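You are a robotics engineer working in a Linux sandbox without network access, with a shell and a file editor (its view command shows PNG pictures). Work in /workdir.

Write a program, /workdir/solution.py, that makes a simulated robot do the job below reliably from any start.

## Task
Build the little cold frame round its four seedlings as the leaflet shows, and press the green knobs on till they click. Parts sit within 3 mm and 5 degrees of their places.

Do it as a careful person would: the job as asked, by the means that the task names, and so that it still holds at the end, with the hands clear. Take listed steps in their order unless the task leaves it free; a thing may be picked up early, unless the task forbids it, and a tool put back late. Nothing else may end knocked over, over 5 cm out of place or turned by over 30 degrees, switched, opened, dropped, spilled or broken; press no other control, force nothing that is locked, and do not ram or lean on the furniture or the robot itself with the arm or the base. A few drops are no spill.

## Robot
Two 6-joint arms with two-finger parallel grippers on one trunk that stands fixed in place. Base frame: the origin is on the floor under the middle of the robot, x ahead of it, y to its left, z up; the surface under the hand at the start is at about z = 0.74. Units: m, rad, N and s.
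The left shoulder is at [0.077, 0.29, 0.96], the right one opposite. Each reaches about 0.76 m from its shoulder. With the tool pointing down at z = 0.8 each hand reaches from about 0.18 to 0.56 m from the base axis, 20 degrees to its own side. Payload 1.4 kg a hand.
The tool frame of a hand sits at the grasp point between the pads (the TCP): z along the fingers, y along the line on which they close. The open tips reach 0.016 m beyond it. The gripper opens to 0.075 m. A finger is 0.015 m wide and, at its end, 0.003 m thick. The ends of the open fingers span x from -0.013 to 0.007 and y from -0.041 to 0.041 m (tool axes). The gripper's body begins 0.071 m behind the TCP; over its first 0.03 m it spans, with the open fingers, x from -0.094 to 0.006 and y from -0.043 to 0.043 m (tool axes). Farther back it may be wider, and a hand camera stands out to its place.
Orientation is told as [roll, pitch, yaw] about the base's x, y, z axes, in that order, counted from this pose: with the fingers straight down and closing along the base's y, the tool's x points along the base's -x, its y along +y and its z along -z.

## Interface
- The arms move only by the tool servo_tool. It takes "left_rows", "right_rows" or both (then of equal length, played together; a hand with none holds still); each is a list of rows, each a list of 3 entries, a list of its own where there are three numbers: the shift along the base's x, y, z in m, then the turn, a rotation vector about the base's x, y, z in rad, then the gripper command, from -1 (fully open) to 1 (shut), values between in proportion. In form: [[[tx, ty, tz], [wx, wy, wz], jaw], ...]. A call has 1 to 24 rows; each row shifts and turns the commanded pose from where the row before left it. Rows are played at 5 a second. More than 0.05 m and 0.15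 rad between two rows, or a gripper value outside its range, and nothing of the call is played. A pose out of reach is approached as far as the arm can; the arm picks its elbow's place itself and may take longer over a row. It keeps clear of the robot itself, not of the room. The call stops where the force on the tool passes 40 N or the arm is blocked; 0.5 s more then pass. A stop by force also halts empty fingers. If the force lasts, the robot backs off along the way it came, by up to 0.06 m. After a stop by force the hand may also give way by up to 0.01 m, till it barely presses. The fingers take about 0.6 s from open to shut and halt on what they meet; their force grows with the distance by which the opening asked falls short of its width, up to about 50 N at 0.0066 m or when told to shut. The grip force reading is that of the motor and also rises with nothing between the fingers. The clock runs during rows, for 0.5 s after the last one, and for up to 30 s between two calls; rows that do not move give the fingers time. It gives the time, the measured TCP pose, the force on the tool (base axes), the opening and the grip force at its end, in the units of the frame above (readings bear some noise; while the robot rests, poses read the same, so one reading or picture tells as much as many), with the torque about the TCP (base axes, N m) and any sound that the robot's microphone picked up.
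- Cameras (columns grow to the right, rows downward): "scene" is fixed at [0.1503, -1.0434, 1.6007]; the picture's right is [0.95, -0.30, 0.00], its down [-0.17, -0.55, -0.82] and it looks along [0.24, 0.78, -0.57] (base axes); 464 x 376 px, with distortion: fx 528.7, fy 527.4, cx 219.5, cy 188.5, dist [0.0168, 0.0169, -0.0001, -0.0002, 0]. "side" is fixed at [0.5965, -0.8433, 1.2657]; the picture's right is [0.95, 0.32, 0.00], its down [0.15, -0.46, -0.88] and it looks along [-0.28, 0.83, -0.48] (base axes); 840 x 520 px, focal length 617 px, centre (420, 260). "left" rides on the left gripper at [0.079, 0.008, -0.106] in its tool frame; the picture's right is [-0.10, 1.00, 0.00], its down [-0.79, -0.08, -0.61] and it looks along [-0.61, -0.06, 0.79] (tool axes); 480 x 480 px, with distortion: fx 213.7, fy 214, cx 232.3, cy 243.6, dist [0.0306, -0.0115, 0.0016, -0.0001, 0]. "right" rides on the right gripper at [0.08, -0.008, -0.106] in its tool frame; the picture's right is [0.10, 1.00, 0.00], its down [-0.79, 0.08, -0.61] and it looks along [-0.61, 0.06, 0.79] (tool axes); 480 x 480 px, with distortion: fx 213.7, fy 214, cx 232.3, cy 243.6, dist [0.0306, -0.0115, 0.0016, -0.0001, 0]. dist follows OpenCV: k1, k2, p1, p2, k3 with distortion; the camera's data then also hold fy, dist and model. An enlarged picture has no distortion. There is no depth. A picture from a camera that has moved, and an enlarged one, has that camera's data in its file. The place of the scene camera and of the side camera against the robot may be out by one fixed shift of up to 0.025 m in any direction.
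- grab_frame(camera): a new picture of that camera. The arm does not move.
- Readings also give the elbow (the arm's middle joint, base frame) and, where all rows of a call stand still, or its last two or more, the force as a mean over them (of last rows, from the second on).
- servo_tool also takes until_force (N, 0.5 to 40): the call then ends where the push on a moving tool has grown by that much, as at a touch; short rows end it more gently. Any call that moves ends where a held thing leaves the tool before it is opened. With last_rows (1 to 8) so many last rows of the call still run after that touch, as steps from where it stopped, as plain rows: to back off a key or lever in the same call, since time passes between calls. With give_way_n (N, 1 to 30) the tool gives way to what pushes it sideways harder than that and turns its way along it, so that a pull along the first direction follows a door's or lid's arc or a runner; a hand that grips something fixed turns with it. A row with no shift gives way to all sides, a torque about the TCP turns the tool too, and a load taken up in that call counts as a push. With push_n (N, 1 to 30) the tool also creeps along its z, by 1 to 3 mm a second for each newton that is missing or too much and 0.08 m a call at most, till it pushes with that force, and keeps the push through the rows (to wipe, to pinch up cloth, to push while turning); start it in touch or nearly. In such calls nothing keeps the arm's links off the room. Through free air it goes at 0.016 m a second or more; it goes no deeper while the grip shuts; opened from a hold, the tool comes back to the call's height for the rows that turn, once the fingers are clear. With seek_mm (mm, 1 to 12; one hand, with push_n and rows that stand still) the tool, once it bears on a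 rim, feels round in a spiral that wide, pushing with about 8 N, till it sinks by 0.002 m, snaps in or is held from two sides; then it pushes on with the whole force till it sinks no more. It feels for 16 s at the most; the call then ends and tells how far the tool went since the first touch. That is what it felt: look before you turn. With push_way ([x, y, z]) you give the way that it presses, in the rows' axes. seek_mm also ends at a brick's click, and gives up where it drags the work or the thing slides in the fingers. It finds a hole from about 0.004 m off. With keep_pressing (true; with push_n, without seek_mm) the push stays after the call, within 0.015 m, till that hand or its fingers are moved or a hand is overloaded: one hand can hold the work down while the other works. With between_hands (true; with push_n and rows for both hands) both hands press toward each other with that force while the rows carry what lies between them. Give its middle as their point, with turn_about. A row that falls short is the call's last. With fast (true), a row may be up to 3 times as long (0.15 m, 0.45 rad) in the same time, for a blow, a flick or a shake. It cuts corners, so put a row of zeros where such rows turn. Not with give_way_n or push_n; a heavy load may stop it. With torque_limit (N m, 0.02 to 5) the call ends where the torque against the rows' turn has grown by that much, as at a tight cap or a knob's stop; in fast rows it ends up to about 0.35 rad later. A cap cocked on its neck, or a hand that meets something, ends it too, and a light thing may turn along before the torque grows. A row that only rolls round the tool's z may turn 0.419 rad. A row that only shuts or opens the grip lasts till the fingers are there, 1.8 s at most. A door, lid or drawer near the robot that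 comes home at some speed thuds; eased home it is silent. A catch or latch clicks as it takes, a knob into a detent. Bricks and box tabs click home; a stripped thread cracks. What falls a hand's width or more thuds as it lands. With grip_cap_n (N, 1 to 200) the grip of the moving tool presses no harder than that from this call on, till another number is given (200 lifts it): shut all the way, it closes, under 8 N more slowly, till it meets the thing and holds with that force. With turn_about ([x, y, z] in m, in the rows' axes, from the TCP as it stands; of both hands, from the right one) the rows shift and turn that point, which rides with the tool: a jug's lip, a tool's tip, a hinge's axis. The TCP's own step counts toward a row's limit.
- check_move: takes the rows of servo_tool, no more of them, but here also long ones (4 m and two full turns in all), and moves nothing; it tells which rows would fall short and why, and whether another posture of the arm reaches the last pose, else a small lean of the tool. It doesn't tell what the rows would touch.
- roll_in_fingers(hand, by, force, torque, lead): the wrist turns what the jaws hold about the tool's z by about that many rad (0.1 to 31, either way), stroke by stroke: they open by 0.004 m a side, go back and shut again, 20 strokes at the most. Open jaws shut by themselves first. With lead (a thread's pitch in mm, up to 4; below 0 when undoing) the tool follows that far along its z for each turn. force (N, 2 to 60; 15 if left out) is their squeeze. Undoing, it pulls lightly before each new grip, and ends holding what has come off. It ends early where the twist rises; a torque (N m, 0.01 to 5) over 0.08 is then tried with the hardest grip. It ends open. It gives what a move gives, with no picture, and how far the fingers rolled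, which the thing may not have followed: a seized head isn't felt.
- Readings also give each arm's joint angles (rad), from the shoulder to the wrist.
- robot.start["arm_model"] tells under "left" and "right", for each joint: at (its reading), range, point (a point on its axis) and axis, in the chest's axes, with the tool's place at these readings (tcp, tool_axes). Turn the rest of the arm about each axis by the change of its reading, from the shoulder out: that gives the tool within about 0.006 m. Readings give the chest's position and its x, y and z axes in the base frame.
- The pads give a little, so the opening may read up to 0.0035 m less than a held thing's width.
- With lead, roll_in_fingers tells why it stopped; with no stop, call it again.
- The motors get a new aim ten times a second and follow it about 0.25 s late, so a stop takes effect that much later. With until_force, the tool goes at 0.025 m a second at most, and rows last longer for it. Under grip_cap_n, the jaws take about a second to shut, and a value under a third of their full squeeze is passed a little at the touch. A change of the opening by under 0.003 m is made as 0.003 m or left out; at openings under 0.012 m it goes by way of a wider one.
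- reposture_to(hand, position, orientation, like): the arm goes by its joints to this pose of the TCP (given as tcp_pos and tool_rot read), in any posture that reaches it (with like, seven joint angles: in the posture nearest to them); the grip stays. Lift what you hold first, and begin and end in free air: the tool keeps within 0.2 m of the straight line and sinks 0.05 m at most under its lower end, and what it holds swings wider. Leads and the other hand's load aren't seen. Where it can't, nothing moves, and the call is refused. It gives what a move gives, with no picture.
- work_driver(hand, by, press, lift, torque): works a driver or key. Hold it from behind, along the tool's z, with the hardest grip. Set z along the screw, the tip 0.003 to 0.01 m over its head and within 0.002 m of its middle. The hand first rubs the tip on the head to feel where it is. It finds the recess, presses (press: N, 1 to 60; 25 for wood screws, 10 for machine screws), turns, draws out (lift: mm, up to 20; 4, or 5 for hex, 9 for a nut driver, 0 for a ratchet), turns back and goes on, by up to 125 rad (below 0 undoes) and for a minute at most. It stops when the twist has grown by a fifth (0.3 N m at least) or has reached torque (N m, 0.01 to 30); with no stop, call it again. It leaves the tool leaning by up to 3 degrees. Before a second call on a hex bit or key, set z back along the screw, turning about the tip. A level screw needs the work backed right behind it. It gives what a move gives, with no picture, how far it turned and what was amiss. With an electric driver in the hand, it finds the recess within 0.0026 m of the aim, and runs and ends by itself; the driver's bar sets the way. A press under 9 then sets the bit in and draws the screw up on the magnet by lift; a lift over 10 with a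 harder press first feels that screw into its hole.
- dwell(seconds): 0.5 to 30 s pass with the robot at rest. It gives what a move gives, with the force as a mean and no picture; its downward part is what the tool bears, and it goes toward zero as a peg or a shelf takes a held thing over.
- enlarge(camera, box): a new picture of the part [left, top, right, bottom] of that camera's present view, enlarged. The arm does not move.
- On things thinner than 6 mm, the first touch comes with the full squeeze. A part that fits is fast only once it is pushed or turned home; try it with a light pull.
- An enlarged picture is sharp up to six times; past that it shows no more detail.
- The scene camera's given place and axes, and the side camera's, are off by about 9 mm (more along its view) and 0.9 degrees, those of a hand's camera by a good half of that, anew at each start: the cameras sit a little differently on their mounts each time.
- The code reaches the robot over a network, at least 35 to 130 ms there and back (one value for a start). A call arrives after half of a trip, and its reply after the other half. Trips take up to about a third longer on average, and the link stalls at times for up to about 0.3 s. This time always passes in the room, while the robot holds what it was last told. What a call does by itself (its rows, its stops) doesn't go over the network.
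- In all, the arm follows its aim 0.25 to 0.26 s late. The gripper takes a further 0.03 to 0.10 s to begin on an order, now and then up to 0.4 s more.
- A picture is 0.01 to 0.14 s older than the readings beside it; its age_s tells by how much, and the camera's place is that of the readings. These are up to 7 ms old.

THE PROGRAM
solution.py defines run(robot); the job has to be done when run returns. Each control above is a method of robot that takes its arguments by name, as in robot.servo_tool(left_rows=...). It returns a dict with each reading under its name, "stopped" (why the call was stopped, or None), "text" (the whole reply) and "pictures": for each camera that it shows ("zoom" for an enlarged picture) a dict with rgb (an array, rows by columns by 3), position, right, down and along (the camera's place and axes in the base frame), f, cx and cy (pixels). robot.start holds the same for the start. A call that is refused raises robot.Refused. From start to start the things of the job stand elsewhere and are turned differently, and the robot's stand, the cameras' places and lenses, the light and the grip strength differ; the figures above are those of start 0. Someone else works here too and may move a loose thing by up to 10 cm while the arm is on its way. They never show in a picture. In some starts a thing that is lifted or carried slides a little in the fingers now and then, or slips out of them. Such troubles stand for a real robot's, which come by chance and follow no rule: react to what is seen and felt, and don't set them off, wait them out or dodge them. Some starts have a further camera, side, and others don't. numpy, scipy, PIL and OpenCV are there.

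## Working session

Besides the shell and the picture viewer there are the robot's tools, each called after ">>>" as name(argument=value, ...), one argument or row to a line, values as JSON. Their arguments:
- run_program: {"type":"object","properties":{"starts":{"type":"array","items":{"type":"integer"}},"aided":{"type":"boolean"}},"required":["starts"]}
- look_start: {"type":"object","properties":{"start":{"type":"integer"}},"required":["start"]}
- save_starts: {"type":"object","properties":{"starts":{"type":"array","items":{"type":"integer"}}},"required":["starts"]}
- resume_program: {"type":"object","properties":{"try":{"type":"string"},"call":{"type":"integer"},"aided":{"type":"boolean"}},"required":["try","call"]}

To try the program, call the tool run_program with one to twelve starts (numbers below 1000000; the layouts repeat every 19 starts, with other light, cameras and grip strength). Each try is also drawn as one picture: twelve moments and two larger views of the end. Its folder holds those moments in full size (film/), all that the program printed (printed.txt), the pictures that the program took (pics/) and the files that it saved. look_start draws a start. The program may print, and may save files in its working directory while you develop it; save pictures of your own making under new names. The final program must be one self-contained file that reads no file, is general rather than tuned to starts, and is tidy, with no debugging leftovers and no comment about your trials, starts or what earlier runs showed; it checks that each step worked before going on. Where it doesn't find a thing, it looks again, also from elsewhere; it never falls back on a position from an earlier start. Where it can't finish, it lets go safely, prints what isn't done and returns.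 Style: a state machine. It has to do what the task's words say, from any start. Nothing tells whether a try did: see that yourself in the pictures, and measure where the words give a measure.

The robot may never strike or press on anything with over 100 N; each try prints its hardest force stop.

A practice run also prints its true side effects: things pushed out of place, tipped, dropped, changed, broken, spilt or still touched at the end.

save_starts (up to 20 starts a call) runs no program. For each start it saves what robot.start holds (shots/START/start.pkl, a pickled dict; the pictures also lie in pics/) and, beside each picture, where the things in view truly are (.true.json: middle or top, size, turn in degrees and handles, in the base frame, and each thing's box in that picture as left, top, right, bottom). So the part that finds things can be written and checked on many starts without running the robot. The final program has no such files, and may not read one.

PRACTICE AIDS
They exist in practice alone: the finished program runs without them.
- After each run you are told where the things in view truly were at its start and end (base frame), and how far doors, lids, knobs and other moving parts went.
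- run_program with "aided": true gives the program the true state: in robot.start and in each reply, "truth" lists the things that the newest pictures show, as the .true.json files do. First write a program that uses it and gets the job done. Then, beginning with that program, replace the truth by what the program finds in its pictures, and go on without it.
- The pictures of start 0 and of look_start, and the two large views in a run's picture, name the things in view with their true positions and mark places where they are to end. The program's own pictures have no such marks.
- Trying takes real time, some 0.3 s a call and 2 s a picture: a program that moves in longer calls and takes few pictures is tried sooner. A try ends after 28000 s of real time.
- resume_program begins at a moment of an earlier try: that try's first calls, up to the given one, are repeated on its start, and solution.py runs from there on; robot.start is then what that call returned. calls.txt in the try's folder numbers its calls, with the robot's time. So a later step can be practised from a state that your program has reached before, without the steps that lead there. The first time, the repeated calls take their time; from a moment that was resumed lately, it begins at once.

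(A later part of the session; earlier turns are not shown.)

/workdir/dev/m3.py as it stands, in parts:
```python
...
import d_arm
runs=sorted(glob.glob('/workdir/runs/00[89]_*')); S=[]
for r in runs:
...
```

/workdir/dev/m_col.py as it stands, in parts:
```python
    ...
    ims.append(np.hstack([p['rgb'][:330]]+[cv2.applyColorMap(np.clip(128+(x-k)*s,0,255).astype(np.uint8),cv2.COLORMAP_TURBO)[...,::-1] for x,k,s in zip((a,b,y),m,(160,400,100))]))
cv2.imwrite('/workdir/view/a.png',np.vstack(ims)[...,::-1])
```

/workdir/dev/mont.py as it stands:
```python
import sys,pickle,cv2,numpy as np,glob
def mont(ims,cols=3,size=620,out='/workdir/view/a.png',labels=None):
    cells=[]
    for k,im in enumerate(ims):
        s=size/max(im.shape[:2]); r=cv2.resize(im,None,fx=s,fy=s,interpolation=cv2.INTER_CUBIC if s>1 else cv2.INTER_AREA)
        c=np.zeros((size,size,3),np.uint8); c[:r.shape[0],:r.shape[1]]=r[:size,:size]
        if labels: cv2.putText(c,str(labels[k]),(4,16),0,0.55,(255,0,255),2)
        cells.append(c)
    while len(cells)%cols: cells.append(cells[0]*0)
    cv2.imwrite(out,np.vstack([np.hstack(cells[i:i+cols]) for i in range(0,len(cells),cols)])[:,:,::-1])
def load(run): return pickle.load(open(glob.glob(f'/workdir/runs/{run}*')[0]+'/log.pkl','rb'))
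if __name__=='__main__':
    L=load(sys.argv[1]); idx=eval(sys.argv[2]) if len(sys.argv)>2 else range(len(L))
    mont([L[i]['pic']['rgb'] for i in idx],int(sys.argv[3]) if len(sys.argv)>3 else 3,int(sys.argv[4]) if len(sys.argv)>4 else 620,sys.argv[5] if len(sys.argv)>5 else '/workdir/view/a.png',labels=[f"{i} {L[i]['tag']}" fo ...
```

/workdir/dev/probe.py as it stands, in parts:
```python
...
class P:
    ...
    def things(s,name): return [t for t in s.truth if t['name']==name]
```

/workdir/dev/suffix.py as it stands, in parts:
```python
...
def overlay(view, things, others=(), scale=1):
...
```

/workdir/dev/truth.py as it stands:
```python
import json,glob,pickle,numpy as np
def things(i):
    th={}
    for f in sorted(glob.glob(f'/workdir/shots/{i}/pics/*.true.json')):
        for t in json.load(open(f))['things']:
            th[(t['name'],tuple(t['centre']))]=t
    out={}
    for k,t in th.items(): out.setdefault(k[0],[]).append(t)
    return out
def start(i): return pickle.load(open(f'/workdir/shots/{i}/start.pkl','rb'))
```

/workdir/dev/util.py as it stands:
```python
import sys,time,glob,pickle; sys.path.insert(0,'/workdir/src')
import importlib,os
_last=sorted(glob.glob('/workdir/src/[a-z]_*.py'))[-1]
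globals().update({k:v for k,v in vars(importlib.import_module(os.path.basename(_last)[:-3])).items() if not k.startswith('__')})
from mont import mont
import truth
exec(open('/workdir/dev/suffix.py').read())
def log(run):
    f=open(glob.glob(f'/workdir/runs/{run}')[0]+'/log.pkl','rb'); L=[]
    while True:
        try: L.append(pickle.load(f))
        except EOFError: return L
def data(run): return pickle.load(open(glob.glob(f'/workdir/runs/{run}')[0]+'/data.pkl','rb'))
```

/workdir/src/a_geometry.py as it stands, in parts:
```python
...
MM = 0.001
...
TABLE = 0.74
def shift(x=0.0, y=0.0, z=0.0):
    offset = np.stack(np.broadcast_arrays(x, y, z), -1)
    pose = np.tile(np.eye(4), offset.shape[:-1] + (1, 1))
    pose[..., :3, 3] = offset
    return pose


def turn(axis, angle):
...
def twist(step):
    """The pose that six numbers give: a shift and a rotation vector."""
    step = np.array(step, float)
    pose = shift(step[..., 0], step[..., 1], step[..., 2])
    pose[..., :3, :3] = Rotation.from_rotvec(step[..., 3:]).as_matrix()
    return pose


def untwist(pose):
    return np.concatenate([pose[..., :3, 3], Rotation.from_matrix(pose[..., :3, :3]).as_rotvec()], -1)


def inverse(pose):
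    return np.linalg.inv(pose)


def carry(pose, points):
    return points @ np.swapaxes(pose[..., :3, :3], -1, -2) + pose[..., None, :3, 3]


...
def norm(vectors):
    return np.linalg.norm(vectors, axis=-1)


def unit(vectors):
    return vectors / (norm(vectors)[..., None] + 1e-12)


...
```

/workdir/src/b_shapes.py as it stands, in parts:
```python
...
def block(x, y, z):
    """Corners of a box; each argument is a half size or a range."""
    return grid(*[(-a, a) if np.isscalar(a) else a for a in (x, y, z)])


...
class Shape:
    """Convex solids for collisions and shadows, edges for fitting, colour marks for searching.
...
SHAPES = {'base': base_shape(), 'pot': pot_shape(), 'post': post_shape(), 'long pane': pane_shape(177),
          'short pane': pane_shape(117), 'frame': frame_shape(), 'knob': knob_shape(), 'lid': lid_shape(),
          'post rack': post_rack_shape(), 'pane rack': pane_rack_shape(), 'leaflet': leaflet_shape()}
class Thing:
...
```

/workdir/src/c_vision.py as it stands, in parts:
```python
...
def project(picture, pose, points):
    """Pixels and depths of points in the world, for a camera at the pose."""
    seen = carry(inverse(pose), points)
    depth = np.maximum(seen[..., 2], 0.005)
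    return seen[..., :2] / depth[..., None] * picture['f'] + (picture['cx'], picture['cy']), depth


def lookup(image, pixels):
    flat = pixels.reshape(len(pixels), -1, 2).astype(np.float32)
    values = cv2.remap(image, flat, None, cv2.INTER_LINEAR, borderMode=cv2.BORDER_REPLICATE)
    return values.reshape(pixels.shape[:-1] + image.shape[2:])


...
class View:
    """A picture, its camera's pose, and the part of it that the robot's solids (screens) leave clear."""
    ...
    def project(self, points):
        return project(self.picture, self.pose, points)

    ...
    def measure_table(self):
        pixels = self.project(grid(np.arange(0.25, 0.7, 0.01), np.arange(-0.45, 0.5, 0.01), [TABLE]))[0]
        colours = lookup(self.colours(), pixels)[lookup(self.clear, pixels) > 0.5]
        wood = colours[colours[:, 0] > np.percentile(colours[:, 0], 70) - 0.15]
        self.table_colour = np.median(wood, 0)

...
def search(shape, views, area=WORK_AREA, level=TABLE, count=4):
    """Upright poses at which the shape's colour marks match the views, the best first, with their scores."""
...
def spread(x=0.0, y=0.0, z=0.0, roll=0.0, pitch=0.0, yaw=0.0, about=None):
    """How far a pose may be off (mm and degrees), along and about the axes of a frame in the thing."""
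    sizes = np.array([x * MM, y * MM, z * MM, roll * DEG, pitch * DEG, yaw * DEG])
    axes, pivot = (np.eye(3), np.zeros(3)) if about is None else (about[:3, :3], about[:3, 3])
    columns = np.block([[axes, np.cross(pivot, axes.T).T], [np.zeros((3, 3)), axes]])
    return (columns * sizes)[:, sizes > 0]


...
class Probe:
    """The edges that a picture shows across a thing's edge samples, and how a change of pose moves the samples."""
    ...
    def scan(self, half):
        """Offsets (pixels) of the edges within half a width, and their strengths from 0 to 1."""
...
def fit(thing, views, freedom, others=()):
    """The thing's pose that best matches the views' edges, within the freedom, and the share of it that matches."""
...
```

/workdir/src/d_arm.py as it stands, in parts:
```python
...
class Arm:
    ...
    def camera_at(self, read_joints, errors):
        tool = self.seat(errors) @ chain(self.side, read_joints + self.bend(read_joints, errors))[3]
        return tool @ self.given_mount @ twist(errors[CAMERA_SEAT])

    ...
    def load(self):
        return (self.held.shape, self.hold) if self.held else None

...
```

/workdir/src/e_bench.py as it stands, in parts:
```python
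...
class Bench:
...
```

```bash
cd /workdir/dev; cat > m4.py <<'E'
from util import *
runs=sorted(glob.glob('/workdir/runs/00[89]_*')); S=[]
for r in runs:
    D=pickle.load(open(r+'/data.pkl','rb'))
    for h in('left','right'):
        S.append(dict(M=D['mount'][h]@twist(D['errors'][h][10:16]),pics=[(w,p) for n,w,p in D['fing'] if n==h]))
print([round(w*1000,1) for s in S[:4] for w,p in s['pics']])
names='x1 y1 x2 y2 zp x3 x4 x5'.split(); p0=np.array([6,2.8,7.5,4.9,15,-8.5,-22,5.])
def edges(p,w):
    x1,y1,x2,y2,zp,x3,x4,x5=p; out=[]
    def seg(a,b,n): 
        a=np.array(a,float); b=np.array(b,float); return np.c_[(a+np.linspace(0,1,n)[:,None]*(b-a))*MM,np.tile(np.r_[unit(b-a),0,0,0],(n,1))]
    e=np.vstack([seg((x1,y1,13),(x2,y2,-2),12),seg((3,0,zp),(-4,0,zp),6),seg((x3,0,12),(x4,0,0),10),seg((x5,1.2,16),(x5,1.9,16),3)])
    e[:,1]+=w/2; return np.vstack([e,e*[1,-1,1,1,-1,1,1,1,1]])
J6=shift(-.044)
def prior(x): return J6@turn('z',x[6]*.03)@inverse(J6)@twist(x[:6]*[.002,.002,.002,.006,.006,.006])
for s in S:
    s['x']=np.zeros(7); w,p=s['pics'][0]; sh=Shape([block(1,1,(200,201))],[edges(p0,w)]); v=View(p,s['M'])
    s['T'],share=fit(Thing('f',np.eye(4),sh),[v],spread(3,3,4,.3,.3,1.5)); print(round(share,2),end=' ')
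p=p0.copy()
for it,R in enumerate((4,3,2,1.5)):
    obs=[]
    for s in S:
        for w,pic in s['pics'][:2]:
            v=View(pic,s['M']); e=edges(p,w); pr=Probe(v,s['T'],e); o,st=pr.scan(6); k=(st*np.exp(-.5*(o/R)**2)).argmax(1); i=np.arange(len(k))
            ok=(st[i,k]>.5)&(abs(o[i,k])<1.5*R)&(lookup(v.clear,pr.pixels)>.5)
            obs.append((s,v,w,ok,pr.pixels+o[i,k][:,None]*pr.normal,pr.normal))
    def f(x):
        r=[x[8:],(x[:8]-p0)/5]
        for k,s in enumerate(S): s['Tn']=prior(x[8+7*k:][:7])
        for s,v,w,ok,tg,n in obs: r.append(((v.project(carry(s['Tn'],edges(x[:8],w)[:,:3]))[0]-tg)*n).sum(1)[ok]/.4)
        return np.concatenate(r)
    x=least_squares(f,np.r_[p,np.concatenate([s['x'] for s in S])],loss='soft_l1',max_nfev=10).x; r=f(x); p=x[:8]
    for k,s in enumerate(S): s['T']=s['Tn']; s['x']=x[8+7*k:][:7]
    print(dict(zip(names,p.round(2))),np.median(abs(r[106:]))*.4)
for s in S: print(untwist(s['T'])*np.r_[[1000]*3,[57.3]*3])
ims=[]
for s in S[:6]:
    w,pic=s['pics'][0]; im=overlay(View(pic,s['M']),[Thing('f',s['T'],Shape([block(1,1,(200,201))],[edges(p,w)]))],scale=2); ims.append(im[100:560])
cv2.imwrite('/workdir/view/a.png',np.vstack([np.hstack(ims[k:k+2]) for k in(0,2,4)])[...,::-1])
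E
python m4.py
```

```text
[75.1, 30.5, 0.0, 74.8, 30.8, 0.0, 74.9, 30.2, 0.0, 74.9, 30.2, 0.0]
0.53 0.59 0.61 0.61 0.56 0.59 0.55 0.58 0.54 0.63 0.62 0.55 0.59 0.57 {'x1': np.float64(5.58), 'y1': np.float64(3.08), 'x2': np.float64(6.05), 'y2': np.float64(5.45), 'zp': np.float64(14.63), 'x3': np.float64(-7.2), 'x4': np.float64(-20.17), 'x5': np.float64(4.77)} 0.24657971835825132
{'x1': np.float64(5.63), 'y1': np.float64(3.03), 'x2': np.float64(5.66), 'y2': np.float64(5.69), 'zp': np.float64(14.89), 'x3': np.float64(-8.18), 'x4': np.float64(-18.35), 'x5': np.float64(4.77)} 0.12378562872665444
{'x1': np.float64(5.9), 'y1': np.float64(2.91), 'x2': np.float64(5.89), 'y2': np.float64(5.59), 'zp': np.float64(14.21), 'x3': np.float64(-7.21), 'x4': np.float64(-17.79), 'x5': np.float64(4.64)} 0.10530801517646747
{'x1': np.float64(5.95), 'y1': np.float64(2.88), 'x2': np.float64(5.9), 'y2': np.float64(5.6), 'zp': np.float64(14.21), 'x3': np.float64(-7.14), 'x4': np.float64(-17.78), 'x5': np.float64(4.55)} 0.10377647119288894
[-0.38  0.42  0.78  0.02  0.04  0.33]
[-0.17 -0.47 -0.03 -0.07  0.04 -0.17]
[-0.09  1.33 -0.64  0.11  0.03  0.14]
[-0.16  0.11 -1.9   0.   -0.09  0.2 ]
[0.63 0.13 1.16 0.02 0.06 0.18]
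[-0.11  0.15 -2.04 -0.07 -0.08 -0.44]
[0.61 0.41 1.3  0.04 0.08 0.39]
[ 0.49  0.57  1.04 -0.02 -0.06  0.28]
[-0.09  0.42 -0.03  0.02  0.03  0.06]
[-0.59  2.06 -1.19 -0.15  0.02  0.03]
[ 0.68  0.78  2.43  0.04 -0.09  0.25]
[ 0.44 -0.08 -2.29 -0.08  0.03 -0.24]
[-0.22  0.57 -2.86  0.06  0.2  -0.17]
[-0.63  0.06 -3.27  0.05 -0.37 -0.  ]
```

View /workdir/view/a.png

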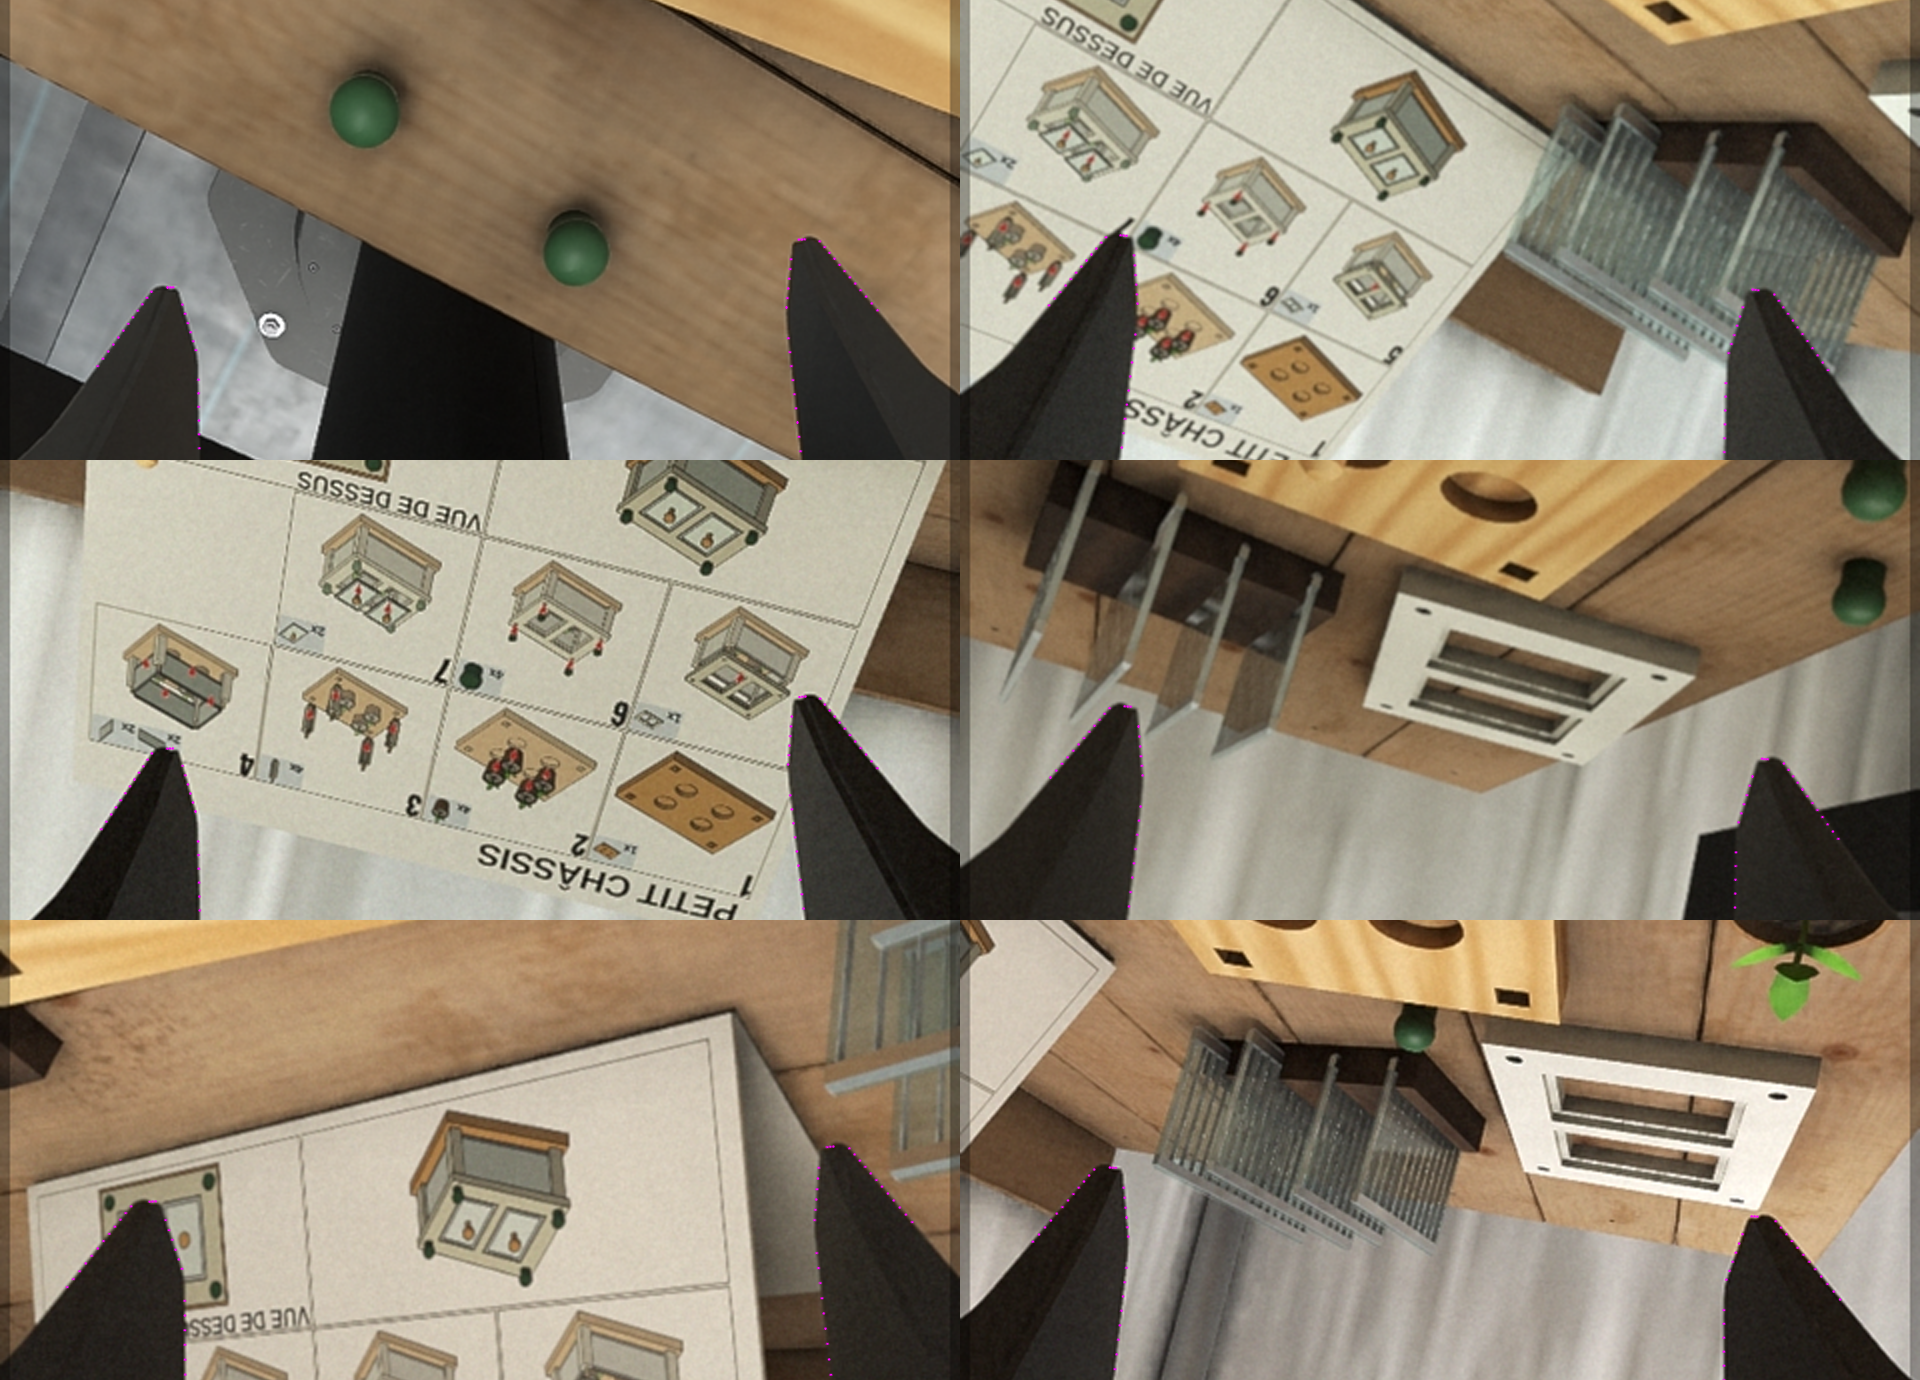

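```bash
cd /workdir/dev; cat > m5.py <<'E'
from util import *
def views(run):
    L=log(run); D=data(run); b=Bench(type('R',(),dict(start=L[0][2]))); A={a.name:a for a in b.arms}; V=[]
    for h,q,p,clear in D['survey']:
        v=View(p,A[h].camera_at(q,D['errors'][h])); v.clear=clear.astype(np.float32); v.measure_table(); V.append(v)
    return V,D
if __name__=='__main__':
  ims=[]
  for s in (4,9,13,15):
    V,D=views(f'009_start{s}'); things=[]; t0=time.time(); print('start',s)
    for kind,n in [('leaflet',1),('base',1),('frame',1),('post rack',1),('pane rack',1),('lid',2),('pot',4),('knob',4)]:
        out=[]
        for k,(pose,sc) in enumerate(search(SHAPES[kind],V,level=TABLE+(.022 if kind=='base' else 0),count=n+2)):
            t=Thing(kind,pose); t.pose,sh=fit(t,V,spread(4,4,0,0,0,4 if t.shape.symmetry else 0),things); out.append('%.2f/%.2f(%.0f)'%(sc,sh,1000*norm(t.pose[:3,3]-pose[:3,3])))
            if k<n: things.append(t)
        print('  ',kind,*out)
    print(time.time()-t0)
    if s in(4,15): ims+=[overlay(v,things)[:330] for v in V]
  cv2.imwrite('/workdir/view/a.png',np.vstack([np.hstack(ims[k:k+4]) for k in range(0,16,4)])[...,::-1])
E
python m5.py
```

```text
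start 4
   leaflet 0.96/0.62(7) 0.88/0.39(4) 0.85/0.37(10)
   base 0.93/0.56(5) 0.52/0.21(4) 0.45/0.23(8)
   frame 1.00/0.58(1) 0.57/0.30(2) 0.56/0.30(5)
   post rack 0.80/0.54(8) 0.62/0.41(6) 0.61/0.29(5)
   pane rack 0.77/0.57(5) 0.51/0.35(5) 0.51/0.16(14)
   lid 1.00/0.65(3) 0.99/0.70(2) 0.56/0.19(9) 0.47/0.17(7)
   pot 0.99/0.70(4) 0.96/0.71(4) 0.94/0.66(6) 0.79/0.61(4) 0.44/0.29(6) 0.43/0.36(2)
   knob 1.00/0.44(3) 0.93/0.45(2) 0.93/0.49(2) 0.45/0.40(3) 0.08/0.38(6) 0.02/0.45(14)
1.99080228805542
start 9
   leaflet 0.84/0.51(16) 0.71/0.09(7) 0.69/0.29(10)
   base 0.87/0.66(1) 0.48/0.23(4) 0.46/0.22(5)
   frame 0.98/0.59(3) 0.57/0.28(4) 0.56/0.30(11)
   post rack 0.80/0.66(9) 0.61/0.48(7) 0.60/0.46(10)
   pane rack 0.70/0.58(6) 0.51/0.38(3) 0.46/0.20(11)
   lid 0.99/0.80(3) 0.97/0.70(1) 0.60/0.19(11) 0.56/0.18(10)
   pot 0.99/0.57(1) 0.99/0.61(2) 0.98/0.63(11) 0.96/0.60(5) 0.44/0.23(14) 0.44/0.39(6)
   knob 0.98/0.58(3) 0.96/0.55(3) 0.94/0.58(3) 0.91/0.56(1) 0.09/0.60(2) 0.09/0.00(0)
2.035066604614258
start 13
   leaflet 0.97/0.58(9) 0.79/0.18(9) 0.75/0.59(7)
   base 0.95/0.57(2) 0.51/0.22(6) 0.48/0.22(7)
   frame 0.99/0.61(5) 0.57/0.33(7) 0.56/0.33(6)
   post rack 0.85/0.69(4) 0.64/0.48(1) 0.63/0.50(2)
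   pane rack 0.78/0.51(1) 0.56/0.53(14) 0.49/0.23(5)
   lid 0.97/0.70(1) 0.97/0.62(2) 0.47/0.24(4) 0.47/0.24(3)
   pot 0.95/0.62(2) 0.95/0.71(6) 0.95/0.57(1) 0.94/0.67(2) 0.42/0.33(6) 0.42/0.30(9)
   knob 0.97/0.50(1) 0.94/0.46(2) 0.93/0.54(2) 0.90/0.57(2) 0.05/0.62(14) 0.04/0.20(4)
2.1087512969970703
start 15
   leaflet 0.88/0.51(11) 0.69/0.31(9) 0.68/0.16(2)
   base 0.93/0.61(4) 0.53/0.26(13) 0.46/0.21(6)
   frame 0.96/0.52(6) 0.55/0.30(4) 0.55/0.26(5)
   post rack 0.79/0.51(7) 0.62/0.32(11) 0.60/0.40(8)
   pane rack 0.73/0.62(1) 0.54/0.36(9) 0.48/0.10(5)
   lid 0.99/0.54(0) 0.98/0.58(2) 0.54/0.14(9) 0.47/0.20(3)
   pot 0.97/0.51(6) 0.95/0.58(2) 0.95/0.59(4) 0.94/0.60(5) 0.44/0.17(6) 0.44/0.19(12)
   knob 0.89/0.48(2) 0.89/0.37(1) 0.87/0.45(1) 0.86/0.44(3) 0.04/0.36(12) 0.00/0.21(3)
2.01886248588562
```

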